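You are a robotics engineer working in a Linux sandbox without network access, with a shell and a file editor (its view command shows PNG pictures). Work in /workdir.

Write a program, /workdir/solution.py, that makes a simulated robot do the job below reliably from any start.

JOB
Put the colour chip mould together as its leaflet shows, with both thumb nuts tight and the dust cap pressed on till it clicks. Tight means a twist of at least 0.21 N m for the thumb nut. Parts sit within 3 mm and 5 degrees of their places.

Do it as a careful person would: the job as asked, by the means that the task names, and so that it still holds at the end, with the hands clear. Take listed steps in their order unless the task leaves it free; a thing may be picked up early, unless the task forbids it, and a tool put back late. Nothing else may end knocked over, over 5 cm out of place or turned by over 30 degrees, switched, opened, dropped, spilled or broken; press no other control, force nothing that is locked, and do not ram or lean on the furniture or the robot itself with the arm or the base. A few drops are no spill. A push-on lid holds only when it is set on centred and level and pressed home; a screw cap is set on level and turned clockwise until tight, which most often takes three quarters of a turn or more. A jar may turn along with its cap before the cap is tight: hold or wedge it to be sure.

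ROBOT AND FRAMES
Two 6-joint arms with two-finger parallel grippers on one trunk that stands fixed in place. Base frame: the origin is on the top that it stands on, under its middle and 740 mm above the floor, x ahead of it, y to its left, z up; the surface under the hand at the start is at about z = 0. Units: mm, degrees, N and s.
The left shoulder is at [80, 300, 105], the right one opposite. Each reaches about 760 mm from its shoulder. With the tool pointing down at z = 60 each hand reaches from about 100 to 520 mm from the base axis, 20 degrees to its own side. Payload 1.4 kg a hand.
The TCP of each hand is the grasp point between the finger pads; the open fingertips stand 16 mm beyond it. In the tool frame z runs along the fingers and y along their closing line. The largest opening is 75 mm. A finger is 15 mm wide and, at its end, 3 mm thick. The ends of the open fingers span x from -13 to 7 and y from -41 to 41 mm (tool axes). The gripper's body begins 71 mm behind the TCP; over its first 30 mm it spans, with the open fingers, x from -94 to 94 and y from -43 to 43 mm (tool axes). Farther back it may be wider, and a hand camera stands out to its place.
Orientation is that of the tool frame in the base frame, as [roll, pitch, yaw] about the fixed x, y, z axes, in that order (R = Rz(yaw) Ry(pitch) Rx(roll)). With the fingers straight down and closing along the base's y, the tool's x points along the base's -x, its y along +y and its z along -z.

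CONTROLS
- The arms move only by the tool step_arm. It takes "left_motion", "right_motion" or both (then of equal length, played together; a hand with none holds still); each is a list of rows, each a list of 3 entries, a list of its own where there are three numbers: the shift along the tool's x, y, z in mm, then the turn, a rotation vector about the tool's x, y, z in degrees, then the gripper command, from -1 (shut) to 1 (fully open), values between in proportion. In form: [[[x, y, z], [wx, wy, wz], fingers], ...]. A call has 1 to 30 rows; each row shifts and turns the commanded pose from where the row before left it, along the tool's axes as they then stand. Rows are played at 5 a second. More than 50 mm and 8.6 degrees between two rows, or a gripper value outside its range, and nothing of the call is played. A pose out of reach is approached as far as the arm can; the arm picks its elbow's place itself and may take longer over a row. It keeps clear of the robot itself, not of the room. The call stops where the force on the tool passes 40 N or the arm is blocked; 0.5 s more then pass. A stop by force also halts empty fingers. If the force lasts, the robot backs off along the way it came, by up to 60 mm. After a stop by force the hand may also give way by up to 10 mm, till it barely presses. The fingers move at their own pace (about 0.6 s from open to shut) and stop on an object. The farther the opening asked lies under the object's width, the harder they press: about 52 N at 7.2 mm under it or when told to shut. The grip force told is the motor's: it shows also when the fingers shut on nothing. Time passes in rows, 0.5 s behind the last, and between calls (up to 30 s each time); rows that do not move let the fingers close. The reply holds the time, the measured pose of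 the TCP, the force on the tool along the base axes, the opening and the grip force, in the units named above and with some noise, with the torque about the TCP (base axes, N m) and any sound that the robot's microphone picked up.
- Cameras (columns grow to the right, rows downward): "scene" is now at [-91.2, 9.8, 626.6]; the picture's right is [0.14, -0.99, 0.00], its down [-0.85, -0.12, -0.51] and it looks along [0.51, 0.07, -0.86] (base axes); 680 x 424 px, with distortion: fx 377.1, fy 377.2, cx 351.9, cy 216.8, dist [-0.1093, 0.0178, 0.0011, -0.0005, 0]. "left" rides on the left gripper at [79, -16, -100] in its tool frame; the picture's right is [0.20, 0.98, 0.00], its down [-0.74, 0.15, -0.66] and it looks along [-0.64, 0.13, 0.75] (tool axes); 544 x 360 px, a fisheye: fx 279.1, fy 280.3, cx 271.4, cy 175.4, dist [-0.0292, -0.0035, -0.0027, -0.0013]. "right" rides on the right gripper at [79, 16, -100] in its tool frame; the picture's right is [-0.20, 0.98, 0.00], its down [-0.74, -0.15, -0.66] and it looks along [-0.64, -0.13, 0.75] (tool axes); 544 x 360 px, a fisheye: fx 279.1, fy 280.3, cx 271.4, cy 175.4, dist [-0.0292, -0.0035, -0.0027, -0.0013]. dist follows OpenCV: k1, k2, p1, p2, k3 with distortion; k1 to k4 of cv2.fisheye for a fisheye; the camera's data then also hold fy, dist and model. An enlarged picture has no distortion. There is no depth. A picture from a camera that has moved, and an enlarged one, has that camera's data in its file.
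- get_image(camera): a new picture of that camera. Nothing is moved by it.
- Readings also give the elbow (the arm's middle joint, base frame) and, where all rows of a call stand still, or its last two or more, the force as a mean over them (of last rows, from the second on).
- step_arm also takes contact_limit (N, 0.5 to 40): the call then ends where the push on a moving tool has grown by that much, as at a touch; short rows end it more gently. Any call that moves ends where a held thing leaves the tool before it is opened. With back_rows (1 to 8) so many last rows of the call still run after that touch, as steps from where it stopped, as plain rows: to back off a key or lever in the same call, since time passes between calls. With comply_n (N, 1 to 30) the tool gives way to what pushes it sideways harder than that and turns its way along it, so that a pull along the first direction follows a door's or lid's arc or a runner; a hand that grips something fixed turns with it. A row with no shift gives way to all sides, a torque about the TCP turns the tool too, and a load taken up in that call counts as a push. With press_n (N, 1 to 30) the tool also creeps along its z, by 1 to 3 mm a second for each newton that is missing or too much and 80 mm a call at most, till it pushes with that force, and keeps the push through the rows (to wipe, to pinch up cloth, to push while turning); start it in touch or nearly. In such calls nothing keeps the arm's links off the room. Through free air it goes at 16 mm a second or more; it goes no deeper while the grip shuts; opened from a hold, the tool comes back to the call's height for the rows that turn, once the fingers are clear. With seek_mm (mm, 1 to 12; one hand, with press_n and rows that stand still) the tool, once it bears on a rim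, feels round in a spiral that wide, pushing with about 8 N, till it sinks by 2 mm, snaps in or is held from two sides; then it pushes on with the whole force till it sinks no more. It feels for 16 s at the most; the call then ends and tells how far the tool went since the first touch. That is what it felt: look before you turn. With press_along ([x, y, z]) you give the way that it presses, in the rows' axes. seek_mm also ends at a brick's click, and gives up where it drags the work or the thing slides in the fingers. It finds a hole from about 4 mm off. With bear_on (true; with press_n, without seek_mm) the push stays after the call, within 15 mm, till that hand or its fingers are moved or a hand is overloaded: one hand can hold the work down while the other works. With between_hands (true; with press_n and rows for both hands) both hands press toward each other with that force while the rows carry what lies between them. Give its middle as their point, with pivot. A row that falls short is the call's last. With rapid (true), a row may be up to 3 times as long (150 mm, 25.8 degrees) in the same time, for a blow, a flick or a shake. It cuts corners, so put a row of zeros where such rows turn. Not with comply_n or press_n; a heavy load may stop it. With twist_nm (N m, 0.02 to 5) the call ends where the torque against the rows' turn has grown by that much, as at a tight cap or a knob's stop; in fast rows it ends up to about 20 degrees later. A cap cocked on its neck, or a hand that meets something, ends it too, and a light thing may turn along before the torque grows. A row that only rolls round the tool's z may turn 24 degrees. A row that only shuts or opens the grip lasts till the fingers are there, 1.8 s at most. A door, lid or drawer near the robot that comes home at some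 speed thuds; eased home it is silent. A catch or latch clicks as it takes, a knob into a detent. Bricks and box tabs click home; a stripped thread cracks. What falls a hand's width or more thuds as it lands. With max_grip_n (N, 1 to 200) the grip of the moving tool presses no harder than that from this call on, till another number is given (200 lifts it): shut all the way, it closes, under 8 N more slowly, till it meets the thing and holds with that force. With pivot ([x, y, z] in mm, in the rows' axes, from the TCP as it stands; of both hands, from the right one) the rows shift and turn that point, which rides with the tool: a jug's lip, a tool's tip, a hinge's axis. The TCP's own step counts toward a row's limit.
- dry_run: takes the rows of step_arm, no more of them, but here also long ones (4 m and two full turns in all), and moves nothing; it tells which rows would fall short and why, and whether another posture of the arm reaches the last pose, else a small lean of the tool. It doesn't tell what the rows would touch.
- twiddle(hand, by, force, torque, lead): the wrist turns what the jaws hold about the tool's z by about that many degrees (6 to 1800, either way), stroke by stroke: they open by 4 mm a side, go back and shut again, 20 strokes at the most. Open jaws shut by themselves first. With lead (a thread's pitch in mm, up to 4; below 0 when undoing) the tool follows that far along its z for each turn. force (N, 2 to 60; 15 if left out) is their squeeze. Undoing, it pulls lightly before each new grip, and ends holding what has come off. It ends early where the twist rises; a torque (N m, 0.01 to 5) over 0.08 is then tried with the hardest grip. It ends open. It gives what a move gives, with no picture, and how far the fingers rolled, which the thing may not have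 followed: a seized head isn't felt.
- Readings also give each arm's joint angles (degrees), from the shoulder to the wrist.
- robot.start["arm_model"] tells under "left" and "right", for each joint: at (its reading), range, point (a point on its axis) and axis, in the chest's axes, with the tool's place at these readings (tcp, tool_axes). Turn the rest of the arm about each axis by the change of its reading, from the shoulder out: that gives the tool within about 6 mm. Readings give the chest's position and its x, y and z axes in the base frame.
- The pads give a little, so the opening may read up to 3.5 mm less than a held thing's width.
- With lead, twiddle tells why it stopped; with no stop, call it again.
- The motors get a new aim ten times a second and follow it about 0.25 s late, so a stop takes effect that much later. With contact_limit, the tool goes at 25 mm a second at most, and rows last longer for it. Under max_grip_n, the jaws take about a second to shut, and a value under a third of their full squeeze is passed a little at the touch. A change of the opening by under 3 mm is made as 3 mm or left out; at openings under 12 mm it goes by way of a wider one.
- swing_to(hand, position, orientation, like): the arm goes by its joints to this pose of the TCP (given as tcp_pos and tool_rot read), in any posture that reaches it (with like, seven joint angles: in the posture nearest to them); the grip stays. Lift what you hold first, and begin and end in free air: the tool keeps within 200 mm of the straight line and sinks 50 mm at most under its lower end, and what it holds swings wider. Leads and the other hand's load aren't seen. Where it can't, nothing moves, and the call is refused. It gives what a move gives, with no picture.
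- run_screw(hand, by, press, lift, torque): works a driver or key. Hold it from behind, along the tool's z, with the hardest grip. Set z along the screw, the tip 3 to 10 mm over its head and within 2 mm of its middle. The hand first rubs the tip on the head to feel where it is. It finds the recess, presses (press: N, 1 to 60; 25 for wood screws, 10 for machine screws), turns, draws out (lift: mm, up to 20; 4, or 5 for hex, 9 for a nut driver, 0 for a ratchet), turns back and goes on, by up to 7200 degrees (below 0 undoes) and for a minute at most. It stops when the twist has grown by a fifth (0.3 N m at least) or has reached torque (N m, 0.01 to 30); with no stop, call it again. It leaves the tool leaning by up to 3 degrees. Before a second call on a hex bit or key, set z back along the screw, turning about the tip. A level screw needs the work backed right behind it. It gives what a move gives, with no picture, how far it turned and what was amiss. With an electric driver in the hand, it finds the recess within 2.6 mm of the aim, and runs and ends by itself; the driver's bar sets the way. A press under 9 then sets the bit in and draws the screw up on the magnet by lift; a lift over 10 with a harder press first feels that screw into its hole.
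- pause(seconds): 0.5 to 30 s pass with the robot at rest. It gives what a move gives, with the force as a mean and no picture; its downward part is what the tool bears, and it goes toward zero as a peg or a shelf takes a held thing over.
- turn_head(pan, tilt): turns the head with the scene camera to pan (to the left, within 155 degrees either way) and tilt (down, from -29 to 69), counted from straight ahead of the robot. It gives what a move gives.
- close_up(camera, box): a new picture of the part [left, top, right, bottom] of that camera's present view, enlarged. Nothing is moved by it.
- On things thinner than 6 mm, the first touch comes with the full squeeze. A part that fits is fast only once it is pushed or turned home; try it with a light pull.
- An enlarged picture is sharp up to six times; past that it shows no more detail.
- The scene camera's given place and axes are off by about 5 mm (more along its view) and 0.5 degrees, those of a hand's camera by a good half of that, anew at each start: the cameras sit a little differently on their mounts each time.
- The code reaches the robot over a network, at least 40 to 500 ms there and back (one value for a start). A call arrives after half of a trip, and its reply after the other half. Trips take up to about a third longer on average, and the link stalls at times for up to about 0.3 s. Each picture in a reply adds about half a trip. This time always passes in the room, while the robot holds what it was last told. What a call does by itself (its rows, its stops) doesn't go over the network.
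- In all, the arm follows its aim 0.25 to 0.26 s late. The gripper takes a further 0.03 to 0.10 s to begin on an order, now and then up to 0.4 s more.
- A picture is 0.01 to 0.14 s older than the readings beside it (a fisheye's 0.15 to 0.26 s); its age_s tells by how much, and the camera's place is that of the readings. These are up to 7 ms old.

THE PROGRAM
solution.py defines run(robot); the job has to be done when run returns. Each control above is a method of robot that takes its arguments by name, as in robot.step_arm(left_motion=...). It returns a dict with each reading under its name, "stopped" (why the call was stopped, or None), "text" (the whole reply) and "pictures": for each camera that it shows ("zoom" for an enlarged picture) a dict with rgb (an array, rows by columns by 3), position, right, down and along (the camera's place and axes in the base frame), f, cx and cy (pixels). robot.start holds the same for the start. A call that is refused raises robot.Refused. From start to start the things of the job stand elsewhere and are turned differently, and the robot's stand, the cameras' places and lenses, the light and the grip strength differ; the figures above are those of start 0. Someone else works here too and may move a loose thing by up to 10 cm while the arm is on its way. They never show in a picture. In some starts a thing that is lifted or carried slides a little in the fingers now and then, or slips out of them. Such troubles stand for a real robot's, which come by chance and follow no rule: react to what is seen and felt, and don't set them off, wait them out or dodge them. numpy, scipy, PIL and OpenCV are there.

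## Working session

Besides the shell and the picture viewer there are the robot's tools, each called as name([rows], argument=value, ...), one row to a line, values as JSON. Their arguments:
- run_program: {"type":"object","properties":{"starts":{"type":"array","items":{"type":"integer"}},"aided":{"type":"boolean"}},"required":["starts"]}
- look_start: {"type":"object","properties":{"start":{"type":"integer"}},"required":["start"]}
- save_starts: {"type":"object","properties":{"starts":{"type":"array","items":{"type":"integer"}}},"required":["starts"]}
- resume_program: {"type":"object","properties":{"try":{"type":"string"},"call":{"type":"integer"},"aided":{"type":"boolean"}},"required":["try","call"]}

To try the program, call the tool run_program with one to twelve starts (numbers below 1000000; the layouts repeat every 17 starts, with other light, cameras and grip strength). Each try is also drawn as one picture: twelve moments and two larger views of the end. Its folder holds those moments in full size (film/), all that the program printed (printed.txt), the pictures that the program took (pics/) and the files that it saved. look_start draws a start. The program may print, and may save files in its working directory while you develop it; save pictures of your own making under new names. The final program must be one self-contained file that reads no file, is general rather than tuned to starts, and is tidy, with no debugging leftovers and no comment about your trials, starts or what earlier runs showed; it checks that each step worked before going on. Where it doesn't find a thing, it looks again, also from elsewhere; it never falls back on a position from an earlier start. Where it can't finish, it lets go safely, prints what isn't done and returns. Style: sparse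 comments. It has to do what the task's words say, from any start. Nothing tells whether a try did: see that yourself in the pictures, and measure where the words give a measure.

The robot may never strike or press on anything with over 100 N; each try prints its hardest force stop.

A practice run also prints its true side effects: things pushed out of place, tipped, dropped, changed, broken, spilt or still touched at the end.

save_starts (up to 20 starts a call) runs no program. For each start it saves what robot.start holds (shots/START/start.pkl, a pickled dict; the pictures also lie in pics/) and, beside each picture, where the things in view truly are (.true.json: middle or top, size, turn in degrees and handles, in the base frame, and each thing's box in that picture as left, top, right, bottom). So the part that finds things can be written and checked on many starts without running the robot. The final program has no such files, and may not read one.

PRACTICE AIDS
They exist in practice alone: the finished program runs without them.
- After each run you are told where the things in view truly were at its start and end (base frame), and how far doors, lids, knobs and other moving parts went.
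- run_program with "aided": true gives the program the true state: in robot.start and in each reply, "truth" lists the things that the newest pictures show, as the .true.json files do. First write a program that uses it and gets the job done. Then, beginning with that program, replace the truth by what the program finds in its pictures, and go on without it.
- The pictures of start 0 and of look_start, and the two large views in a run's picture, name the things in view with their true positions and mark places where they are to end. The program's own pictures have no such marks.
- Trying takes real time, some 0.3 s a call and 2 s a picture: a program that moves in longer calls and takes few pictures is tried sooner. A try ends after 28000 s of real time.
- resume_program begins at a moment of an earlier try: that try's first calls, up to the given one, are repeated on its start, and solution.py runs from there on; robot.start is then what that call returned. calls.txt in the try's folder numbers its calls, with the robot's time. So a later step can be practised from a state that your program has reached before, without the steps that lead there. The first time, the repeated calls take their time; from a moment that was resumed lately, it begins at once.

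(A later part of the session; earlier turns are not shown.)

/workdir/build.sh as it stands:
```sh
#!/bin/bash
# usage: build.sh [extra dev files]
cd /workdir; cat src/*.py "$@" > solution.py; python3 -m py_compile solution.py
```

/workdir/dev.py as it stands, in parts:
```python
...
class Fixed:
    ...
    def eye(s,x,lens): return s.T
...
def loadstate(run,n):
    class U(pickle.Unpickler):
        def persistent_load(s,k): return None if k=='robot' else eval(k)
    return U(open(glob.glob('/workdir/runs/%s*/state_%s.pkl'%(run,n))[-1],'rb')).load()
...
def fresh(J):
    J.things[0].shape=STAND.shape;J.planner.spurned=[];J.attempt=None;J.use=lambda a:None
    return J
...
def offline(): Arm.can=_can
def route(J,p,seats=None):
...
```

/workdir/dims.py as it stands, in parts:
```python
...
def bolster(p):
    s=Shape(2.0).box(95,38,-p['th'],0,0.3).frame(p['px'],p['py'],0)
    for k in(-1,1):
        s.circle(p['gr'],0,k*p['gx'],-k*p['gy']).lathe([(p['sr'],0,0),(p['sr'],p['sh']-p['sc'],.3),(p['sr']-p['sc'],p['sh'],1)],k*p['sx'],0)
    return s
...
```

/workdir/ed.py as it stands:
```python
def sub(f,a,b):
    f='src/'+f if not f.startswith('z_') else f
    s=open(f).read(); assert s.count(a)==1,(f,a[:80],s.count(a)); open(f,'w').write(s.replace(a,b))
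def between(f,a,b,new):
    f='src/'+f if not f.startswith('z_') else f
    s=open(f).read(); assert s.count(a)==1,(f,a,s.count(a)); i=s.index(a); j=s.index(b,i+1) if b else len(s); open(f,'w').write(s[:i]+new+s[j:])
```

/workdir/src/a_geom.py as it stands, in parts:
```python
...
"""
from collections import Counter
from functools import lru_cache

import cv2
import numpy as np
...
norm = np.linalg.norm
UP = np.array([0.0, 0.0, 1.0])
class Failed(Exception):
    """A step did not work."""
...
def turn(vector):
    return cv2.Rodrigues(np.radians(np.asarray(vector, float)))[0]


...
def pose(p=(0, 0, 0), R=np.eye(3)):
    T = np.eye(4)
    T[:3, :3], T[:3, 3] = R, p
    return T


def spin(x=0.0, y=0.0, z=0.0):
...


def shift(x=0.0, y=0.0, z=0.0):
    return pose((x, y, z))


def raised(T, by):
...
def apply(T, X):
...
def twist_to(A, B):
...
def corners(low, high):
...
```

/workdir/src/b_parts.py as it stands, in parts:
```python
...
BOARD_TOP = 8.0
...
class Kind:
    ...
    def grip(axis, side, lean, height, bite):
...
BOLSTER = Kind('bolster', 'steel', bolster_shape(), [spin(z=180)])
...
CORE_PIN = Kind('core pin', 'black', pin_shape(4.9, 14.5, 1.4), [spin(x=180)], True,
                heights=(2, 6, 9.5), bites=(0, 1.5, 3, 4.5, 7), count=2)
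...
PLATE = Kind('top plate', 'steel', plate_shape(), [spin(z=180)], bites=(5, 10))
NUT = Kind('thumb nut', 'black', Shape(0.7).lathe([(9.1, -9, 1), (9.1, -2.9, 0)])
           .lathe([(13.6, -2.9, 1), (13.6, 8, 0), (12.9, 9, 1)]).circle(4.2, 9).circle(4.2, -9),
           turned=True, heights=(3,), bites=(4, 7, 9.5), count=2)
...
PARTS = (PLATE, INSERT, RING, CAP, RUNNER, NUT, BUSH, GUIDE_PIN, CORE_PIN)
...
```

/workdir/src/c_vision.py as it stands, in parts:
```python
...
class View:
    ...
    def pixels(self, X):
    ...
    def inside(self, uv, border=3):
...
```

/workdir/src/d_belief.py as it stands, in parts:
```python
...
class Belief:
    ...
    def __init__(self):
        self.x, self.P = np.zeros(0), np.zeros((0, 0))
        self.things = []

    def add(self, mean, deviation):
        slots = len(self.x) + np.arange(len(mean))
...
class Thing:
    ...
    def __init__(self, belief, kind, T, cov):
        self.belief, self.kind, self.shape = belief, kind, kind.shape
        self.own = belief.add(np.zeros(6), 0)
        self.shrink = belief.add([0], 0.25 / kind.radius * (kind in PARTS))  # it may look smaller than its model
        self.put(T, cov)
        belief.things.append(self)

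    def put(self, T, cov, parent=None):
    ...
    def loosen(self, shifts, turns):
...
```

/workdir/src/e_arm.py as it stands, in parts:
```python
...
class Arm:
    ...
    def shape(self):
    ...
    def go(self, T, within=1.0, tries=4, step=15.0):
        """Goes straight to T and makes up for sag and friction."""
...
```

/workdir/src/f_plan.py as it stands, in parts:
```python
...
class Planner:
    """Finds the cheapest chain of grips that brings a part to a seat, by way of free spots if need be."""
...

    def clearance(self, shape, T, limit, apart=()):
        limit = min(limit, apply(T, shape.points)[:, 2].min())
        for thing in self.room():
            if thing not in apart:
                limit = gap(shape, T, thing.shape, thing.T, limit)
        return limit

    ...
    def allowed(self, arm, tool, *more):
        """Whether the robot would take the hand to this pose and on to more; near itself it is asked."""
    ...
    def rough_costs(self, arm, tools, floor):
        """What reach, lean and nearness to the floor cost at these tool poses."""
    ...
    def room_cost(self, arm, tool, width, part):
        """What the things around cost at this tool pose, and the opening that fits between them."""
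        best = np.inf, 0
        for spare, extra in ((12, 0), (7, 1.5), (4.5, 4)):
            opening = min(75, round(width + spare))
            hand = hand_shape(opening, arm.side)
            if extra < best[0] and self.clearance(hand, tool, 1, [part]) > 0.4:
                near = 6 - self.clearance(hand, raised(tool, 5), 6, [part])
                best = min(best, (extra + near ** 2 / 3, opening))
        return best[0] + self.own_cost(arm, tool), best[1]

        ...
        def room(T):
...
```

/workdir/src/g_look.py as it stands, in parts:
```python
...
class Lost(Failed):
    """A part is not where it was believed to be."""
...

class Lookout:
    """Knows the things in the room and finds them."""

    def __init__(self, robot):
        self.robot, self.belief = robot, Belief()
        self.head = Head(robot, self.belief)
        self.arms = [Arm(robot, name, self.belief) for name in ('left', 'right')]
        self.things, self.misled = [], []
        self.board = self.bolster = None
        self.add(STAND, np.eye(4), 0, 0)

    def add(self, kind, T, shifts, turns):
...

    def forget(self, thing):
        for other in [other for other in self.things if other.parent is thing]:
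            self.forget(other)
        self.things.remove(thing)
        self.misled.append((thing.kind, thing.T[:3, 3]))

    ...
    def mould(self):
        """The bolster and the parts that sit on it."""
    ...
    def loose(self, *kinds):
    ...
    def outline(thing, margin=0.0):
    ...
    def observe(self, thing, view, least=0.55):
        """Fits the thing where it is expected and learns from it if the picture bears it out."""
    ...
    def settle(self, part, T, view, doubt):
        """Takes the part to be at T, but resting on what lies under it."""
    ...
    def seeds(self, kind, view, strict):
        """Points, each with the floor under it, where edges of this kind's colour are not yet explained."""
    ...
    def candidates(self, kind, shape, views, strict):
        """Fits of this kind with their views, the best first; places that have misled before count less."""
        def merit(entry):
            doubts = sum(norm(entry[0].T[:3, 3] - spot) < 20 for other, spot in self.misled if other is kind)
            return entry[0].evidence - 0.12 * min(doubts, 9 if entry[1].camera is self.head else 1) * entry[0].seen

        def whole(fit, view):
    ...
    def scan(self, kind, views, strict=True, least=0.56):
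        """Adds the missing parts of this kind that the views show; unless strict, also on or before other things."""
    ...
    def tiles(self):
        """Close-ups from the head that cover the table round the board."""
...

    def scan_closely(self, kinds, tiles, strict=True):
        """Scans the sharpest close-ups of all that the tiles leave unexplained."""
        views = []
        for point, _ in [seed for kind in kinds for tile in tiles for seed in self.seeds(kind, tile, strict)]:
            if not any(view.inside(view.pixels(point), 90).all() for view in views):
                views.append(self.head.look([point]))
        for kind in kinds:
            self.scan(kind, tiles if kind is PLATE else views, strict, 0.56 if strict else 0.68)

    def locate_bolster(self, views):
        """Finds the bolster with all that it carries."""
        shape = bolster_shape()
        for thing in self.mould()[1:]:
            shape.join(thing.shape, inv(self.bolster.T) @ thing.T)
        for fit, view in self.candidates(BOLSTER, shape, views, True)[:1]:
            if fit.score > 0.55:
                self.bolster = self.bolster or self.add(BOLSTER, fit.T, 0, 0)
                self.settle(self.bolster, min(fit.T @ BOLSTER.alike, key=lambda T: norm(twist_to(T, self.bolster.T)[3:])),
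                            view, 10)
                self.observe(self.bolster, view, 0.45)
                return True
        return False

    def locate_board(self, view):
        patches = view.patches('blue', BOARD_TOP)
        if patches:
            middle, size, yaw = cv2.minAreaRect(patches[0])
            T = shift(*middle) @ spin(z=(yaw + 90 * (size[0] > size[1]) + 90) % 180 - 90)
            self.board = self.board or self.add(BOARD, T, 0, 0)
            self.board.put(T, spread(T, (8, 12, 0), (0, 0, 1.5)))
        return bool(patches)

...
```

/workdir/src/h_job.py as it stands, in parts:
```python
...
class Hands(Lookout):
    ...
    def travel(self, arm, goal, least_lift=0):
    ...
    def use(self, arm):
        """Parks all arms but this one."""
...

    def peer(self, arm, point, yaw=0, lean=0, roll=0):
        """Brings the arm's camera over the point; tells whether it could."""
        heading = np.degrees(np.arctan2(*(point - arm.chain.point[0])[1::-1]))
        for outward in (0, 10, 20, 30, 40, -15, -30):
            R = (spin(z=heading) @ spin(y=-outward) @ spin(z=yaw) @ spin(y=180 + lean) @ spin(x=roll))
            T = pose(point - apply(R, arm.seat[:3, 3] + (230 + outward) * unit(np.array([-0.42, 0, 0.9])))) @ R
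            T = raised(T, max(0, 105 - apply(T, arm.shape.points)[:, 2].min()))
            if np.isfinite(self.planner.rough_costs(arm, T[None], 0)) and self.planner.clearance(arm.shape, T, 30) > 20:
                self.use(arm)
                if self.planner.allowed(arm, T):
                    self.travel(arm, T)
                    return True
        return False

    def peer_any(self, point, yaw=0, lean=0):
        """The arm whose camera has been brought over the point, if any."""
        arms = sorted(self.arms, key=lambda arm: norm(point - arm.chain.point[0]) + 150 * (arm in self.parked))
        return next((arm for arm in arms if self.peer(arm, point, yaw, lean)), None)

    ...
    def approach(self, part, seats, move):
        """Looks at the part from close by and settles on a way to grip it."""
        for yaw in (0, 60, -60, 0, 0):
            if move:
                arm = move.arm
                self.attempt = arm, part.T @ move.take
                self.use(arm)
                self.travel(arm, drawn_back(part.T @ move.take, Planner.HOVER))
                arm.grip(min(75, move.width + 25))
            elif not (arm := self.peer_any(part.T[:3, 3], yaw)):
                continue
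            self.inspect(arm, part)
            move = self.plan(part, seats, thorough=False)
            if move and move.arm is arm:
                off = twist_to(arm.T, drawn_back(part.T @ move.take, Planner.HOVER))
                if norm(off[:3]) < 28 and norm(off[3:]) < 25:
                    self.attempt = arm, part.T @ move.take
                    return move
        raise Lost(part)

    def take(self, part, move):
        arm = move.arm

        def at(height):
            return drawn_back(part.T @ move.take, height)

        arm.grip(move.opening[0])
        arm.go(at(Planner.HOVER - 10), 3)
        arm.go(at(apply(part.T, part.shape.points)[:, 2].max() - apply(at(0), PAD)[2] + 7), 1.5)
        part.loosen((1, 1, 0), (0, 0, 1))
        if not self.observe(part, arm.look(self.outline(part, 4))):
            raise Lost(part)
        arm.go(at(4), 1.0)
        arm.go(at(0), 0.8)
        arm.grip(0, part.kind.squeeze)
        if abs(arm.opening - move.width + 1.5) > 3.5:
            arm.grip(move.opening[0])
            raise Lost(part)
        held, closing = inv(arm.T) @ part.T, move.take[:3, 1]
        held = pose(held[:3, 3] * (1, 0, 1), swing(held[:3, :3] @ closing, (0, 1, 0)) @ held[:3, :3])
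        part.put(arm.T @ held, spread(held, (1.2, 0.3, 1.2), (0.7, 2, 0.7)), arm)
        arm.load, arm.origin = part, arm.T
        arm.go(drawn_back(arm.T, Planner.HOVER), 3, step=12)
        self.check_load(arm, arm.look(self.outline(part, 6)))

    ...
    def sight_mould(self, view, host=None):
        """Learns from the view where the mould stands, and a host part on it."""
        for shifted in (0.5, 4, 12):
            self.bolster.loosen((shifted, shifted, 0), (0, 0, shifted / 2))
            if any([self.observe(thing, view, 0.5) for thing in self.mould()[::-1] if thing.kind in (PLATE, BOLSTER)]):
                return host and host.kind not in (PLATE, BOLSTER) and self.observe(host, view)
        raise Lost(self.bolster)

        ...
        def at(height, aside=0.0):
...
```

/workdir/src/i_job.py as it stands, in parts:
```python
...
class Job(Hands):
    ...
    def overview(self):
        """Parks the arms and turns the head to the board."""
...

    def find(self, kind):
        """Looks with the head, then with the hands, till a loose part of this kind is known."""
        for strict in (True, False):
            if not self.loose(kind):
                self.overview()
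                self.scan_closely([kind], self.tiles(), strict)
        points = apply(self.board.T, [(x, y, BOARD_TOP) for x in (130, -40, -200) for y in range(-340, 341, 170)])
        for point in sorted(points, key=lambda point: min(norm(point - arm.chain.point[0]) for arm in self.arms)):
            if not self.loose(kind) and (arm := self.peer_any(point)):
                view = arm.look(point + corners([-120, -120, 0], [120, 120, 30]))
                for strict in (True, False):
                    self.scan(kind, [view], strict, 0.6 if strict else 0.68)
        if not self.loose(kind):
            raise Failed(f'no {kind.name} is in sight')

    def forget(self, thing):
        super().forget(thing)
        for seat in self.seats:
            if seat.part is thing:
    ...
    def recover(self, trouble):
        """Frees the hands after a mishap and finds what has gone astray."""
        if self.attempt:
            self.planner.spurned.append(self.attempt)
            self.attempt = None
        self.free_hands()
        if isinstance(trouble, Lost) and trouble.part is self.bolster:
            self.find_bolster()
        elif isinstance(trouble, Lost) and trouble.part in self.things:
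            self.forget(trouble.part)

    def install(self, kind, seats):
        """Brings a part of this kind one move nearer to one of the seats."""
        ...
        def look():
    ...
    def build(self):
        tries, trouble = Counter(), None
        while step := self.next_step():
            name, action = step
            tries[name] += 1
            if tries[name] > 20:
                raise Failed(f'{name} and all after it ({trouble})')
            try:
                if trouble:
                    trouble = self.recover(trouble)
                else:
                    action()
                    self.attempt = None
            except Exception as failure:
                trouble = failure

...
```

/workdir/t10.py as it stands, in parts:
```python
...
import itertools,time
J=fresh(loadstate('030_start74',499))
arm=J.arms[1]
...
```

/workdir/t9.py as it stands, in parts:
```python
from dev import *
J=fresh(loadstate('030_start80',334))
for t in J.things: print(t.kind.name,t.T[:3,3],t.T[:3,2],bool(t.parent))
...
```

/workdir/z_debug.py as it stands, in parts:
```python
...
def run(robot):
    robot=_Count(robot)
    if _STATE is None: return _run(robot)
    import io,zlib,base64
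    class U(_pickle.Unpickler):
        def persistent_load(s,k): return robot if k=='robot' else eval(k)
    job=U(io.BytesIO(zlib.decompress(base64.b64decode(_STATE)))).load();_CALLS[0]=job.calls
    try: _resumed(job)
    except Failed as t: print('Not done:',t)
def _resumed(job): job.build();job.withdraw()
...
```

```bash
cd /workdir && cp -r src src_030 && cat > e1.py <<'E'
from ed import *
between('h_job.py','    def peer(self','    def peer_any','''    def peer(self, arm, point, yaw=0, lean=0, roll=0):
        """Brings the arm's camera over the point, lower and steeper if need be; tells whether it could."""
        heading = np.degrees(np.arctan2(*(point - arm.chain.point[0])[1::-1]))
        for (slant, drop), outward in product(((25, 0), (5, Planner.HOVER)), (0, 10, 20, 30, 40, -15, -30)):
            R = spin(z=heading) @ spin(y=-outward) @ spin(z=yaw) @ spin(y=180 + lean) @ spin(x=roll)
            T = pose(point - apply(R, arm.seat[:3, 3] + (230 - drop + outward) * turn([0, -slant, 0])[:, 2])) @ R
            T = raised(T, max(0, 105 - drop - apply(T, arm.shape.points)[:, 2].min()))
            under = raised(T, -drop)
            if (np.isfinite(self.planner.rough_costs(arm, under[None], 0))
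                    and self.planner.clearance(arm.shape, T, 30) > 20):
                self.use(arm)
                if self.planner.allowed(arm, under):
                    self.travel(arm, T)
                    return True
        return False

''')
sub('a_geom.py','from functools import lru_cache\n','from functools import lru_cache\nfrom itertools import product\n')
# bolster
sub('h_job.py','''        for shifted in (0.5, 4, 12):
            self.bolster.loosen((shifted, shifted, 0), (0, 0, shifted / 2))
            if any([self.observe(thing, view, 0.5) for thing in self.mould()[::-1] if thing.kind in (PLATE, BOLSTER)]):''',
'''        for shifted, least in ((0.5, 0.5), (4, 0.5), (12, 0.4)):
            self.bolster.loosen((shifted, shifted, 0), (0, 0, shifted / 2))
            if any([self.observe(thing, view, least) for thing in self.mould()[::-1] if thing.kind in (PLATE, BOLSTER)]):''')
between('g_look.py','''        for fit, view in self.candidates(BOLSTER, shape, views, True)[:1]:''','    def locate_board','''        for fit, view in self.candidates(BOLSTER, shape, views, True)[:1]:
            if fit.score > 0.55:
                known, self.bolster = self.bolster, self.bolster or self.add(BOLSTER, fit.T, 0, 0)
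                T = min(fit.T @ BOLSTER.alike, key=lambda T: norm(twist_to(T, self.bolster.T)[3:]))
                if not known or norm(twist_to(T, known.T)) > 18:
                    self.settle(self.bolster, T, view, 10)
                self.observe(self.bolster, view, 0.45)
                return True
        return False

''')
# neighbours
sub('f_plan.py','''                near = 6 - self.clearance(hand, raised(tool, 5), 6, [part])
                best = min(best, (extra + near ** 2 / 3, opening))''','''                near = 6 - self.clearance(hand, raised(tool, 5), 6, [part])
                crowded = 8 - self.clearance(hand, tool, 8, [part, *steady], False)
                best = min(best, (extra + near ** 2 / 3 + crowded ** 2 / 3, opening))''')
sub('f_plan.py','''        best = np.inf, 0
''','''        best = np.inf, 0
        steady = [thing for thing in self.room() if thing.parent or thing.kind not in PARTS]
''')
sub('f_plan.py','''    def clearance(self, shape, T, limit, apart=()):
        limit = min(limit, apply(T, shape.points)[:, 2].min())
''','''    def clearance(self, shape, T, limit, apart=(), table=True):
        limit = min(limit, apply(T, shape.points)[:, 2].min()) if table else limit
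''')
# misled
sub('d_belief.py','''        self.put(T, cov)
        belief.things.append(self)''','''        self.sighted, self.misses = False, 0
        self.put(T, cov)
        belief.things.append(self)''')
sub('g_look.py','''        self.misled.append((thing.kind, thing.T[:3, 3]))''','''        self.misled[thing.kind].append((thing.T[:3, 3], 0.3 if thing.sighted and thing.misses < 3 else 1))''')
sub('g_look.py','''        self.things, self.misled = [], []
''','''        self.things = []
        self.misled = defaultdict(list)   # by kind: where one was lost, and how likely it had been a phantom
''')
sub('a_geom.py','import Counter\n','import Counter, defaultdict\n')
sub('g_look.py','''            doubts = sum(norm(entry[0].T[:3, 3] - spot) < 20 for other, spot in self.misled if other is kind)
            return entry[0].evidence - 0.12 * min(doubts, 9 if entry[1].camera is self.head else 1) * entry[0].seen
''','''            fit, view = entry
            doubts = sum(doubt for spot, doubt in self.misled[kind] if norm(fit.T[:3, 3] - spot) < 20)
            return fit.evidence - (0.12 if view.camera is self.head else 0.07) * doubts * fit.seen
''')
sub('g_look.py','''            raise Lost(part)
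        for other in PARTS[1:]:''','''            raise Lost(part)
        part.sighted = True
        for other in PARTS[1:]:''')
between('g_look.py','    def scan_closely','    def locate_bolster','''    def scan_closely(self, kinds, tiles):
        """Scans the sharpest close-ups of all that the tiles leave unexplained; each phantom makes it choosier."""
        views = []
        for point, _ in [seed for kind in kinds for tile in tiles for seed in self.seeds(kind, tile, True)]:
            if not any(view.inside(view.pixels(point), 90).all() for view in views):
                views.append(self.head.look([point]))
        for kind in kinds:
            self.scan(kind, tiles if kind is PLATE else views,
                      least=0.56 + 0.04 * sum(doubt == 1 for _, doubt in self.misled[kind]))

''')
between('i_job.py','    def find(self','    def forget','''    def find(self, kind):
        """Looks with the head, then with the hands, till a loose part of this kind is known."""
        if not self.loose(kind):
            self.overview()
            self.scan_closely([kind], self.tiles())
        last = [spot * (1, 1, 0) + BOARD_TOP * UP for spot, doubt in self.misled[kind] if doubt < 1][-1:]
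        hubs = last or [arm.chain.point[0] for arm in self.arms]
        points = apply(self.board.T, list(product((130, -40, -200), range(-340, 341, 170), [BOARD_TOP])))
        for point in sorted([*last, *points], key=lambda point: norm(hubs - point, axis=1).min()):
            if not self.loose(kind) and (arm := self.peer_any(point)):
                view = arm.look(point + corners([-120, -120, 0], [120, 120, 30]))
                for strict in (True, False):
                    self.scan(kind, [view], strict, 0.6 if strict else 0.68)
        if not self.loose(kind):
            self.misled[kind].clear()
            raise Failed(f'no {kind.name} is in sight')

''')
sub('h_job.py','''        if not self.observe(part, arm.look(self.outline(part, 4))):
            raise Lost(part)
        arm.go(at(4), 1.0)''','''        if not self.observe(part, arm.look(self.outline(part, 4)), 0.44):
            raise Missed(part)
        arm.go(at(4), 1.0)''')
sub('h_job.py','''            arm.grip(move.opening[0])
            raise Lost(part)''','''            arm.grip(move.opening[0])
            raise Missed(part)''')
sub('g_look.py','''class Lookout:''','''class Missed(Lost):
    """The fingers have not found a part, which may still lie there."""


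class Lookout:''')
sub('i_job.py','''        elif isinstance(trouble, Lost) and trouble.part in self.things:
            self.forget(trouble.part)''','''        elif isinstance(trouble, Lost) and trouble.part in self.things:
            trouble.part.misses += isinstance(trouble, Missed)
            if not isinstance(trouble, Missed) or trouble.part.misses > 2:
                self.forget(trouble.part)''')
sub('i_job.py','tries[name] > 20','tries[name] > 40')
E
python3 e1.py && ./build.sh z_debug.py && grep -n "misled" src/*.py
```

```text
src/g_look.py:25:        self.misled = defaultdict(list)   # by kind: where one was lost, and how likely it had been a phantom
src/g_look.py:37:        self.misled[thing.kind].append((thing.T[:3, 3], 0.3 if thing.sighted and thing.misses < 3 else 1))
src/g_look.py:151:        """Fits of this kind with their views, the best first; places that have misled before count less."""
src/g_look.py:154:            doubts = sum(doubt for spot, doubt in self.misled[kind] if norm(fit.T[:3, 3] - spot) < 20)
src/g_look.py:201:                      least=0.56 + 0.04 * sum(doubt == 1 for _, doubt in self.misled[kind]))
src/i_job.py:60:        last = [spot * (1, 1, 0) + BOARD_TOP * UP for spot, doubt in self.misled[kind] if doubt < 1][-1:]
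src/i_job.py:69:            self.misled[kind].clear()
```

```bash
cd /workdir && python3 - <<'E'
from ed import *
sub('z_debug.py','_MAXT=7','_MAXT=11')
sub('z_debug.py',"    try: _resumed(job)\n","""    if isinstance(job.misled,list):
        job.misled=defaultdict(list)
        for t in job.belief.things: t.sighted,t.misses=False,0
    try: _resumed(job)
""")
sub('dev.py',"J.planner.spurned=[];","J.planner.spurned=[];J.misled=defaultdict(list);")
E
./build.sh z_debug.py && cat > t11.py <<'E'
from dev import *
J=fresh(loadstate('030_start80',334));offline()
p=J.loose(CORE_PIN)[0]
p.put(shift(195.2,-220.4,12.9)@spin(z=154)@spin(y=90),np.eye(6))
route(J,p)
J=fresh(loadstate('030_start74',499))
p=J.loose(NUT)[0];p.put(shift(166,-355,17),np.eye(6));route(J,p)
E
python3 t11.py
```

```text
core pin [ 195.2 -220.4   12.9] [-0.9   0.44  0.  ] 3.1s asked 1
    right cost 66.4 own 0.1 [ 209. -227.   26.] z [-0.55  0.27 -0.79] x [-0.71  0.35  0.61] [  3.  19. 124.  68.  73.  23.] -> [339. 154.  37.] [ 0.    0.79 -0.61] [0. 0. 1.] None [22, 22]
thumb nut [ 166. -355.   17.] [0. 0. 1.] 1.9s asked 1
    right cost 29.0 own 4.8 [ 166. -356.   29.] z [-0.07  0.25 -0.97] x [-0.25  0.93  0.26] [-48.  -6. 137.  65.  81.  30.] -> [ 244. -263.   86.] [ 0.07  0.25 -0.97] [ 0. -0.  1.] 0 [39, 39]
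Traceback (most recent call last):
  File "<stdin>", line 8, in <module>
  File "/workdir/ed.py", line 3, in sub
    s=open(f).read(); assert s.count(a)==1,(f,a[:80],s.count(a)); open(f,'w').write(s.replace(a,b))
      ~~~~^^^
FileNotFoundError: [Errno 2] No such file or directory: 'src/dev.py'
```

```bash
cd /workdir && sed -i 's/crowded \*\* 2 \/ 3/crowded ** 2 \/ 2/' src/f_plan.py && sed -i 's/J.planner.spurned=\[\];/J.planner.spurned=[];J.misled=defaultdict(list);/' dev.py && ./build.sh z_debug.py && python3 t11.py
```

```text
core pin [ 195.2 -220.4   12.9] [-0.9   0.44  0.  ] 3.9s asked 0
    right cost 70.9 own 0.0 [ 205. -225.   27.] z [-0.34  0.17 -0.92] x [-0.83  0.41  0.38] [  7.   4. 132.  61.  78.  31.] -> [ 282. -171.   27.] [-0.19  0.33 -0.92] [-0.5   0.87  0.  ] None [22, 22]
thumb nut [ 166. -355.   17.] [0. 0. 1.] 1.8s asked 1
    right cost 29.0 own 4.8 [ 166. -356.   29.] z [-0.07  0.25 -0.97] x [-0.25  0.93  0.26] [-48.  -6. 137.  65.  81.  30.] -> [ 244. -263.   86.] [ 0.07  0.25 -0.97] [ 0. -0.  1.] 0 [39, 39]
```

run_program(starts=[88,91,95,97,101,87,92,86], aided=true)

```text
start 88: the program ran to its end; ended at 2893 s after 1510 calls; force stops 0; side effects: none; picture: runs/031_start88/film.png
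truly, at the start (base frame, mm): mould bolster middle [146.0, 131.0, 40.0], turned -87.0 degrees; cavity insert middle [256.0, 157.0, 21.0], turned 105.0 degrees; guide pin middle [447.0, 168.0, 29.0], turned 105.0 degrees; core pin middle [448.0, 246.0, 23.0], turned -121.0 degrees; cavity insert middle [154.0, 288.0, 19.0], turned -31.0 degrees; guide pin middle [451.0, 139.0, 29.0], turned -62.0 degrees; core pin middle [486.0, -138.0, 12.0], turned -46.0 degrees; runner block middle [335.0, 312.0, 21.0], turned -177.0 degrees; top plate middle [390.0, -5.0, 23.0], turned -90.0 degrees; sprue bush middle [384.0, -264.0, 25.0], turned -136.0 degrees; locating ring middle [321.0, -260.0, 14.0], turned -174.0 degrees; dust cap middle [157.0, -280.0, 13.0], turned 10.0 degrees; thumb nut middle [461.0, -230.0, 17.0], turned 57.0 degrees; thumb nut middle [231.0, -268.0, 17.0], turned -32.0 degrees; orange t-shirt middle [353.0, 464.0, 32.0], its own corners (two of the hem, then the upper outer ends) [[393.0, 417.0, 2.0], [353.0, 481.0, 1.0], [372.0, 575.0, 7.0], [422.0, 495.0, 13.0]], the middle of its top edge [374.0, 584.0, 4.0], 19% lying open; folded orange t-shirt middle [281.0, -428.0, 31.0], turned -89.0 degrees
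truly, at the end (base frame, mm): mould bolster middle [140.0, 131.0, 39.0], turned -90.0 degrees; cavity insert middle [141.0, 102.0, 28.0], turned -90.0 degrees; guide pin middle [124.0, 72.0, 34.0], turned 34.0 degrees; core pin middle [150.0, 93.0, 41.0], turned -130.0 degrees; guide pin middle [156.0, 188.0, 38.0], turned -147.0 degrees; core pin middle [128.0, 168.0, 38.0], turned -24.0 degrees; runner block middle [141.0, 130.0, 28.0], turned -90.0 degrees; top plate middle [138.0, 130.0, 47.0], turned -90.0 degrees; locating ring middle [136.0, 129.0, 60.0], turned 50.0 degrees; dust cap middle [134.0, 129.0, 75.0], turned -44.0 degrees; thumb nut middle [136.0, 50.0, 63.0], turned 86.0 degrees; thumb nut middle [137.0, 210.0, 64.0], turned -99.0 degrees; orange t-shirt middle [353.0, 464.0, 32.0], its own corners (two of the hem, then the upper outer ends) [[393.0, 417.0, 2.0], [353.0, 481.0, 1.0], [372.0, 575.0, 7.0], [422.0, 495.0, 13.0]], the middle of its top edge [374.0, 584.0, 4.0], 19% lying open; folded orange t-shirt middle [281.0, -428.0, 31.0], turned -89.0 degrees; folded orange t-shirt middle [279.0, -436.0, 10.0], turned -91.0 degrees; air compressor power switch middle [615.0, 666.0, 43.0], turned to -0.0 degrees (shut 0.0, open 50.0)
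truly, parts that move: air compressor power switch turns from 0 (shut) to 50 (open) degrees: -0 at the start, -0 to -0 on the way, -0 at the end
The mould is together, its nuts are tight and the cap has clicked.

start 91: the program crashed; ended at 39 s after 32 calls; force stops 0; side effects: none; picture: runs/031_start91/film.png
truly, at the start (base frame, mm): mould bolster middle [245.0, -185.0, 42.0], turned -90.0 degrees; cavity insert middle [323.0, 9.0, 21.0], turned -9.0 degrees; guide pin middle [428.0, 121.0, 29.0], turned 162.0 degrees; core pin middle [473.0, 46.0, 15.0], turned -2.0 degrees; cavity insert middle [353.0, 81.0, 21.0], turned -127.0 degrees; guide pin middle [444.0, -248.0, 29.0], turned -80.0 degrees; core pin middle [437.0, -78.0, 23.0], turned -14.0 degrees; runner block middle [104.0, 14.0, 13.0], turned 148.0 degrees; top plate middle [390.0, -205.0, 23.0], turned -90.0 degrees; sprue bush middle [270.0, -446.0, 25.0], turned 142.0 degrees; locating ring middle [402.0, -409.0, 14.0], turned 85.0 degrees; dust cap middle [337.0, -468.0, 16.0], turned 25.0 degrees; thumb nut middle [179.0, -409.0, 17.0], turned 160.0 degrees; thumb nut middle [166.0, -358.0, 17.0], turned 135.0 degrees; orange t-shirt middle [353.0, 264.0, 32.0], its own corners (two of the hem, then the upper outer ends) [[393.0, 217.0, 2.0], [353.0, 281.0, 1.0], [372.0, 375.0, 7.0], [422.0, 295.0, 13.0]], the middle of its top edge [374.0, 384.0, 4.0], 19% lying open; folded orange t-shirt middle [281.0, -628.0, 31.0], turned -89.0 degrees
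truly, at the end (base frame, mm): mould bolster middle [245.0, -185.0, 42.0], turned -90.0 degrees; cavity insert middle [323.0, 9.0, 21.0], turned -9.0 degrees; guide pin middle [428.0, 121.0, 29.0], turned 162.0 degrees; core pin middle [473.0, 46.0, 15.0], turned -2.0 degrees; cavity insert middle [353.0, 81.0, 21.0], turned -127.0 degrees; guide pin middle [444.0, -248.0, 29.0], turned -80.0 degrees; core pin middle [437.0, -78.0, 23.0], turned -14.0 degrees; runner block middle [104.0, 14.0, 13.0], turned 148.0 degrees; top plate middle [390.0, -205.0, 23.0], turned -90.0 degrees; sprue bush middle [270.0, -446.0, 25.0], turned 142.0 degrees; locating ring middle [402.0, -409.0, 14.0], turned 85.0 degrees; dust cap middle [337.0, -468.0, 16.0], turned 25.0 degrees; thumb nut middle [179.0, -409.0, 17.0], turned 160.0 degrees; thumb nut middle [166.0, -358.0, 17.0], turned 135.0 degrees; orange t-shirt middle [353.0, 264.0, 32.0], its own corners (two of the hem, then the upper outer ends) [[393.0, 217.0, 2.0], [353.0, 281.0, 1.0], [372.0, 375.0, 7.0], [422.0, 295.0, 13.0]], the middle of its top edge [374.0, 384.0, 4.0], 19% lying open; folded orange t-shirt middle [281.0, -628.0, 31.0], turned -89.0 degrees
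too many troubles

start 95: the program crashed; ended at 4055 s after 2245 calls; force stops 1, the hardest at 40 N; side effects: mould cavity1 is still touched; picture: runs/031_start95/film.png
truly, at the start (base frame, mm): mould bolster middle [244.0, 28.0, 42.0], turned -90.0 degrees; cavity insert middle [151.0, 335.0, 18.0], turned 133.0 degrees; guide pin middle [487.0, 268.0, 6.0], turned 95.0 degrees; core pin middle [168.0, -35.0, 23.0], turned 71.0 degrees; cavity insert middle [332.0, 288.0, 21.0], turned -166.0 degrees; guide pin middle [473.0, 300.0, 21.0], turned 126.0 degrees; core pin middle [187.0, -64.0, 23.0], turned 18.0 degrees; runner block middle [280.0, 257.0, 21.0], turned 16.0 degrees; top plate middle [389.0, 7.0, 23.0], turned -90.0 degrees; sprue bush middle [435.0, -119.0, 25.0], turned 166.0 degrees; locating ring middle [356.0, -234.0, 14.0], turned 8.0 degrees; dust cap middle [195.0, -217.0, 16.0], turned -108.0 degrees; thumb nut middle [446.0, -164.0, 17.0], turned -103.0 degrees; thumb nut middle [289.0, -241.0, 17.0], turned -34.0 degrees; orange t-shirt middle [353.0, 464.0, 32.0], its own corners (two of the hem, then the upper outer ends) [[393.0, 417.0, 2.0], [353.0, 481.0, 1.0], [372.0, 575.0, 7.0], [422.0, 495.0, 13.0]], the middle of its top edge [374.0, 584.0, 4.0], 19% lying open; folded orange t-shirt middle [281.0, -428.0, 31.0], turned -89.0 degrees
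truly, at the end (base frame, mm): mould bolster middle [244.0, 29.0, 42.0], turned -90.0 degrees; guide pin middle [228.0, -29.0, 39.0], turned 17.0 degrees; core pin middle [244.0, 60.0, 23.0], turned -7.0 degrees; cavity insert middle [245.0, 52.0, 46.0], turned 90.0 degrees; guide pin middle [261.0, 86.0, 39.0], turned 56.0 degrees; core pin middle [233.0, 62.0, 56.0], turned -54.0 degrees; runner block middle [244.0, 22.0, 31.0], turned -91.0 degrees; top plate middle [389.0, 7.0, 23.0], turned -90.0 degrees; locating ring middle [356.0, -234.0, 14.0], turned 8.0 degrees; dust cap middle [196.0, -217.0, 16.0], turned -108.0 degrees; thumb nut middle [446.0, -164.0, 17.0], turned -103.0 degrees; thumb nut middle [289.0, -241.0, 17.0], turned -34.0 degrees; blue kit board middle [314.0, 28.0, 12.0], turned -90.0 degrees; folded orange t-shirt middle [281.0, -428.0, 31.0], turned -89.0 degrees; folded orange t-shirt middle [279.0, -436.0, 10.0], turned -91.0 degrees; mould leaflet middle [590.0, 15.0, 133.0], turned -90.0 degrees
too many troubles

start 97: the program ran to its end; ended at 1650 s after 943 calls; force stops 0; side effects: none; picture: runs/031_start97/film.png
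truly, at the start (base frame, mm): mould bolster middle [245.0, 15.0, 42.0], turned -90.0 degrees; cavity insert middle [190.0, 209.0, 21.0], turned 89.0 degrees; guide pin middle [427.0, 290.0, 29.0], turned 134.0 degrees; core pin middle [480.0, 254.0, 5.0], turned 90.0 degrees; cavity insert middle [158.0, 318.0, 19.0], turned 171.0 degrees; guide pin middle [473.0, 307.0, 21.0], turned -180.0 degrees; core pin middle [449.0, 51.0, 23.0], turned 0.0 degrees; runner block middle [264.0, 282.0, 21.0], turned 27.0 degrees; top plate middle [390.0, -5.0, 23.0], turned -90.0 degrees; sprue bush middle [167.0, -193.0, 25.0], turned 7.0 degrees; locating ring middle [437.0, -226.0, 14.0], turned -5.0 degrees; dust cap middle [380.0, -216.0, 16.0], turned -173.0 degrees; thumb nut middle [173.0, -112.0, 17.0], turned -58.0 degrees; thumb nut middle [275.0, -263.0, 17.0], turned -54.0 degrees; orange t-shirt middle [353.0, 464.0, 32.0], its own corners (two of the hem, then the upper outer ends) [[393.0, 417.0, 2.0], [353.0, 481.0, 1.0], [372.0, 575.0, 7.0], [422.0, 495.0, 13.0]], the middle of its top edge [374.0, 584.0, 4.0], 19% lying open; folded orange t-shirt middle [281.0, -428.0, 31.0], turned -89.0 degrees
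truly, at the end (base frame, mm): mould bolster middle [245.0, 16.0, 42.0], turned -90.0 degrees; cavity insert middle [245.0, 43.0, 31.0], turned 89.0 degrees; guide pin middle [261.0, 73.0, 39.0], turned 44.0 degrees; core pin middle [255.0, -22.0, 42.0], turned -43.0 degrees; guide pin middle [229.0, -43.0, 39.0], turned 125.0 degrees; core pin middle [234.0, 52.0, 43.0], turned 36.0 degrees; runner block middle [245.0, 15.0, 31.0], turned 89.0 degrees; top plate middle [245.0, 16.0, 51.0], turned -90.0 degrees; locating ring middle [244.0, 16.0, 63.0], turned 7.0 degrees; dust cap middle [244.0, 16.0, 78.0], turned -133.0 degrees; thumb nut middle [245.0, 96.0, 67.0], turned 4.0 degrees; thumb nut middle [244.0, -64.0, 67.0], turned -57.0 degrees; orange t-shirt middle [353.0, 464.0, 32.0], its own corners (two of the hem, then the upper outer ends) [[393.0, 417.0, 2.0], [353.0, 481.0, 1.0], [372.0, 575.0, 7.0], [422.0, 495.0, 13.0]], the middle of its top edge [374.0, 584.0, 4.0], 19% lying open; folded orange t-shirt middle [281.0, -428.0, 31.0], turned -89.0 degrees; folded orange t-shirt middle [279.0, -436.0, 10.0], turned -91.0 degrees; air compressor power switch middle [615.0, 666.0, 43.0], turned to -0.0 degrees (shut 0.0, open 50.0)
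truly, parts that move: air compressor power switch turns from 0 (shut) to 50 (open) degrees: -0 at the start, -0 to -0 on the way, -0 at the end
The mould is together, its nuts are tight and the cap has clicked.

start 101: the program ran to its end; ended at 1590 s after 985 calls; force stops 0; side effects: none; picture: runs/031_start101/film.png
truly, at the start (base frame, mm): mould bolster middle [242.0, -67.0, 42.0], turned -91.0 degrees; cavity insert middle [146.0, 31.0, 18.0], turned 105.0 degrees; guide pin middle [428.0, 143.0, 29.0], turned -46.0 degrees; core pin middle [456.0, -115.0, 23.0], turned -71.0 degrees; cavity insert middle [289.0, 137.0, 21.0], turned 48.0 degrees; guide pin middle [454.0, 178.0, 29.0], turned -92.0 degrees; core pin middle [476.0, -80.0, 5.0], turned 90.0 degrees; runner block middle [224.0, 122.0, 21.0], turned 32.0 degrees; top plate middle [386.0, -90.0, 23.0], turned -91.0 degrees; sprue bush middle [440.0, 8.0, 25.0], turned -103.0 degrees; locating ring middle [328.0, -330.0, 14.0], turned -43.0 degrees; dust cap middle [455.0, -286.0, 16.0], turned 72.0 degrees; thumb nut middle [167.0, -106.0, 17.0], turned 88.0 degrees; thumb nut middle [260.0, -287.0, 17.0], turned -156.0 degrees; orange t-shirt middle [353.0, 364.0, 32.0], its own corners (two of the hem, then the upper outer ends) [[393.0, 317.0, 2.0], [353.0, 381.0, 1.0], [372.0, 475.0, 7.0], [422.0, 395.0, 13.0]], the middle of its top edge [374.0, 484.0, 4.0], 19% lying open; blue kit board middle [312.0, -69.0, 12.0], turned -91.0 degrees
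truly, at the end (base frame, mm): mould bolster middle [242.0, -67.0, 42.0], turned -91.0 degrees; cavity insert middle [241.0, -96.0, 31.0], turned -91.0 degrees; guide pin middle [225.0, -125.0, 39.0], turned -92.0 degrees; core pin middle [252.0, -105.0, 42.0], turned -52.0 degrees; cavity insert middle [243.0, -39.0, 31.0], turned 89.0 degrees; guide pin middle [259.0, -10.0, 39.0], turned -157.0 degrees; core pin middle [232.0, -30.0, 42.0], turned 79.0 degrees; runner block middle [242.0, -68.0, 31.0], turned 89.0 degrees; top plate middle [243.0, -68.0, 51.0], turned -91.0 degrees; sprue bush middle [243.0, -69.0, 61.0], turned -118.0 degrees; locating ring middle [243.0, -69.0, 63.0], turned -18.0 degrees; dust cap middle [243.0, -69.0, 78.0], turned 96.0 degrees; thumb nut middle [240.0, -147.0, 67.0], turned -8.0 degrees; thumb nut middle [243.0, 13.0, 67.0], turned -123.0 degrees; folded orange t-shirt middle [281.0, -528.0, 31.0], turned -89.0 degrees; orange t-shirt middle [353.0, 364.0, 32.0], its own corners (two of the hem, then the upper outer ends) [[393.0, 317.0, 2.0], [353.0, 381.0, 1.0], [372.0, 475.0, 7.0], [422.0, 395.0, 13.0]], the middle of its top edge [374.0, 484.0, 4.0], 19% lying open
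The mould is together, its nuts are tight and the cap has clicked.

start 87: the program crashed; ended at 2104 s after 1245 calls; force stops 0; side effects: mould cavity0 is still touched; picture: runs/031_start87/film.png
truly, at the start (base frame, mm): mould bolster middle [245.0, 115.0, 42.0], turned -90.0 degrees; cavity insert middle [87.0, 110.0, 13.0], turned 114.0 degrees; guide pin middle [452.0, 297.0, 29.0], turned -168.0 degrees; core pin middle [472.0, 335.0, 15.0], turned -9.0 degrees; guide pin middle [431.0, 390.0, 29.0], turned -164.0 degrees; core pin middle [444.0, 161.0, 23.0], turned 126.0 degrees; runner block middle [273.0, 337.0, 21.0], turned -54.0 degrees; top plate middle [390.0, 95.0, 23.0], turned -90.0 degrees; sprue bush middle [175.0, -83.0, 25.0], turned 0.0 degrees; locating ring middle [330.0, -89.0, 14.0], turned -10.0 degrees; dust cap middle [301.0, -162.0, 16.0], turned 113.0 degrees; thumb nut middle [156.0, 27.0, 10.0], turned 110.0 degrees; thumb nut middle [474.0, -150.0, 12.0], turned -78.0 degrees; folded orange t-shirt middle [281.0, -328.0, 31.0], turned -89.0 degrees; folded orange t-shirt middle [279.0, -336.0, 10.0], turned -91.0 degrees; blue kit board middle [315.0, 115.0, 12.0], turned -90.0 degrees
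truly, at the end (base frame, mm): mould bolster middle [245.0, 115.0, 42.0], turned -90.0 degrees; cavity insert middle [240.0, 94.0, 94.0], turned -65.0 degrees; guide pin middle [452.0, 297.0, 29.0], turned -168.0 degrees; core pin middle [472.0, 335.0, 15.0], turned -9.0 degrees; cavity insert middle [153.0, 398.0, 19.0], turned 135.0 degrees; guide pin middle [431.0, 390.0, 29.0], turned -164.0 degrees; core pin middle [444.0, 161.0, 23.0], turned 126.0 degrees; runner block middle [245.0, 114.0, 31.0], turned -89.0 degrees; top plate middle [390.0, 95.0, 23.0], turned -90.0 degrees; sprue bush middle [175.0, -83.0, 25.0], turned 0.0 degrees; locating ring middle [330.0, -89.0, 14.0], turned -10.0 degrees; dust cap middle [301.0, -162.0, 16.0], turned 113.0 degrees; thumb nut middle [156.0, 27.0, 10.0], turned 110.0 degrees; thumb nut middle [474.0, -150.0, 12.0], turned -78.0 degrees; blue kit board middle [315.0, 115.0, 12.0], turned -90.0 degrees; folded orange t-shirt middle [281.0, -328.0, 31.0], turned -89.0 degrees
too many troubles

start 92: the program crashed; ended at 1535 s after 1000 calls; force stops 0; side effects: none; picture: runs/031_start92/film.png
truly, at the start (base frame, mm): mould bolster middle [245.0, -85.0, 42.0], turned -90.0 degrees; cavity insert middle [80.0, -52.0, 13.0], turned 140.0 degrees; guide pin middle [444.0, -30.0, 29.0], turned 99.0 degrees; core pin middle [457.0, 148.0, 23.0], turned 41.0 degrees; cavity insert middle [152.0, 22.0, 18.0], turned 46.0 degrees; guide pin middle [486.0, 175.0, 6.0], turned -90.0 degrees; core pin middle [473.0, -178.0, 15.0], turned -80.0 degrees; runner block middle [264.0, 154.0, 21.0], turned -73.0 degrees; top plate middle [390.0, -105.0, 23.0], turned -90.0 degrees; sprue bush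 middle [454.0, -234.0, 25.0], turned -95.0 degrees; locating ring middle [259.0, -372.0, 14.0], turned 79.0 degrees; thumb nut middle [453.0, -421.0, 14.0], turned 178.0 degrees; thumb nut middle [174.0, -153.0, 17.0], turned -55.0 degrees; orange t-shirt middle [353.0, 364.0, 32.0], its own corners (two of the hem, then the upper outer ends) [[393.0, 317.0, 2.0], [353.0, 381.0, 1.0], [372.0, 475.0, 7.0], [422.0, 395.0, 13.0]], the middle of its top edge [374.0, 484.0, 4.0], 19% lying open; blue kit board middle [315.0, -85.0, 12.0], turned -90.0 degrees; mould leaflet middle [590.0, -102.0, 133.0], turned -90.0 degrees
truly, at the end (base frame, mm): mould bolster middle [245.0, -85.0, 42.0], turned -90.0 degrees; cavity insert middle [246.0, -114.0, 31.0], turned -90.0 degrees; guide pin middle [230.0, -143.0, 39.0], turned 171.0 degrees; core pin middle [234.0, -48.0, 43.0], turned 38.0 degrees; cavity insert middle [245.0, -57.0, 31.0], turned 90.0 degrees; guide pin middle [261.0, -27.0, 39.0], turned -13.0 degrees; runner block middle [245.0, -85.0, 31.0], turned -90.0 degrees; top plate middle [246.0, -85.0, 51.0], turned -90.0 degrees; sprue bush middle [454.0, -234.0, 25.0], turned -95.0 degrees; locating ring middle [259.0, -372.0, 14.0], turned 79.0 degrees; thumb nut middle [460.0, -488.0, 9.0], turned -44.0 degrees; thumb nut middle [245.0, -165.0, 74.0], turned -152.0 degrees; orange t-shirt middle [353.0, 364.0, 32.0], its own corners (two of the hem, then the upper outer ends) [[393.0, 317.0, 2.0], [353.0, 381.0, 1.0], [372.0, 475.0, 7.0], [422.0, 395.0, 13.0]], the middle of its top edge [374.0, 484.0, 4.0], 19% lying open; folded orange t-shirt middle [281.0, -528.0, 31.0], turned -89.0 degrees; folded orange t-shirt middle [279.0, -536.0, 10.0], turned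 -91.0 degrees; air compressor power switch middle [615.0, 566.0, 43.0], turned to -0.0 degrees (shut 0.0, open 50.0)
truly, parts that move: air compressor power switch turns from 0 (shut) to 50 (open) degrees: -0 at the start, -0 to -0 on the way, -0 at the end
too many troubles

start 86: the program ran to its end; ended at 2235 s after 1193 calls; force stops 0; side effects: none; picture: runs/031_start86/film.png
truly, at the start (base frame, mm): mould bolster middle [245.0, -35.0, 42.0], turned -90.0 degrees; cavity insert middle [107.0, 52.0, 13.0], turned 94.0 degrees; guide pin middle [413.0, 312.0, 7.0], turned 1.0 degrees; core pin middle [446.0, 185.0, 23.0], turned 66.0 degrees; cavity insert middle [322.0, 119.0, 21.0], turned 153.0 degrees; guide pin middle [456.0, 151.0, 29.0], turned 101.0 degrees; core pin middle [483.0, 234.0, 5.0], turned 90.0 degrees; runner block middle [189.0, 270.0, 21.0], turned -165.0 degrees; top plate middle [390.0, -55.0, 23.0], turned -90.0 degrees; sprue bush middle [444.0, 112.0, 25.0], turned -137.0 degrees; locating ring middle [171.0, -207.0, 14.0], turned 16.0 degrees; dust cap middle [166.0, -146.0, 16.0], turned 124.0 degrees; thumb nut middle [247.0, -267.0, 17.0], turned 45.0 degrees; thumb nut middle [338.0, -249.0, 17.0], turned -87.0 degrees; orange t-shirt middle [353.0, 414.0, 32.0], its own corners (two of the hem, then the upper outer ends) [[393.0, 367.0, 2.0], [353.0, 431.0, 1.0], [372.0, 525.0, 7.0], [422.0, 445.0, 13.0]], the middle of its top edge [374.0, 534.0, 4.0], 18% lying open; folded orange t-shirt middle [281.0, -478.0, 31.0], turned -89.0 degrees
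truly, at the end (base frame, mm): mould bolster middle [245.0, -34.0, 42.0], turned -90.0 degrees; cavity insert middle [245.0, -62.0, 31.0], turned -90.0 degrees; guide pin middle [228.0, -92.0, 39.0], turned -61.0 degrees; core pin middle [233.0, 3.0, 43.0], turned 61.0 degrees; cavity insert middle [245.0, -6.0, 31.0], turned 90.0 degrees; guide pin middle [261.0, 23.0, 39.0], turned 54.0 degrees; core pin middle [256.0, -71.0, 42.0], turned -169.0 degrees; top plate middle [244.0, -35.0, 51.0], turned -90.0 degrees; sprue bush middle [244.0, -35.0, 61.0], turned -138.0 degrees; locating ring middle [243.0, -36.0, 63.0], turned -43.0 degrees; dust cap middle [244.0, -35.0, 78.0], turned 177.0 degrees; thumb nut middle [245.0, 46.0, 67.0], turned 156.0 degrees; thumb nut middle [244.0, -114.0, 67.0], turned -118.0 degrees; orange t-shirt middle [353.0, 414.0, 32.0], its own corners (two of the hem, then the upper outer ends) [[393.0, 367.0, 2.0], [353.0, 431.0, 1.0], [372.0, 525.0, 7.0], [422.0, 445.0, 13.0]], the middle of its top edge [374.0, 534.0, 4.0], 18% lying open; folded orange t-shirt middle [281.0, -478.0, 31.0], turned -89.0 degrees; folded orange t-shirt middle [279.0, -486.0, 10.0], turned -91.0 degrees
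The mould is together, its nuts are tight and the cap has clicked.
```

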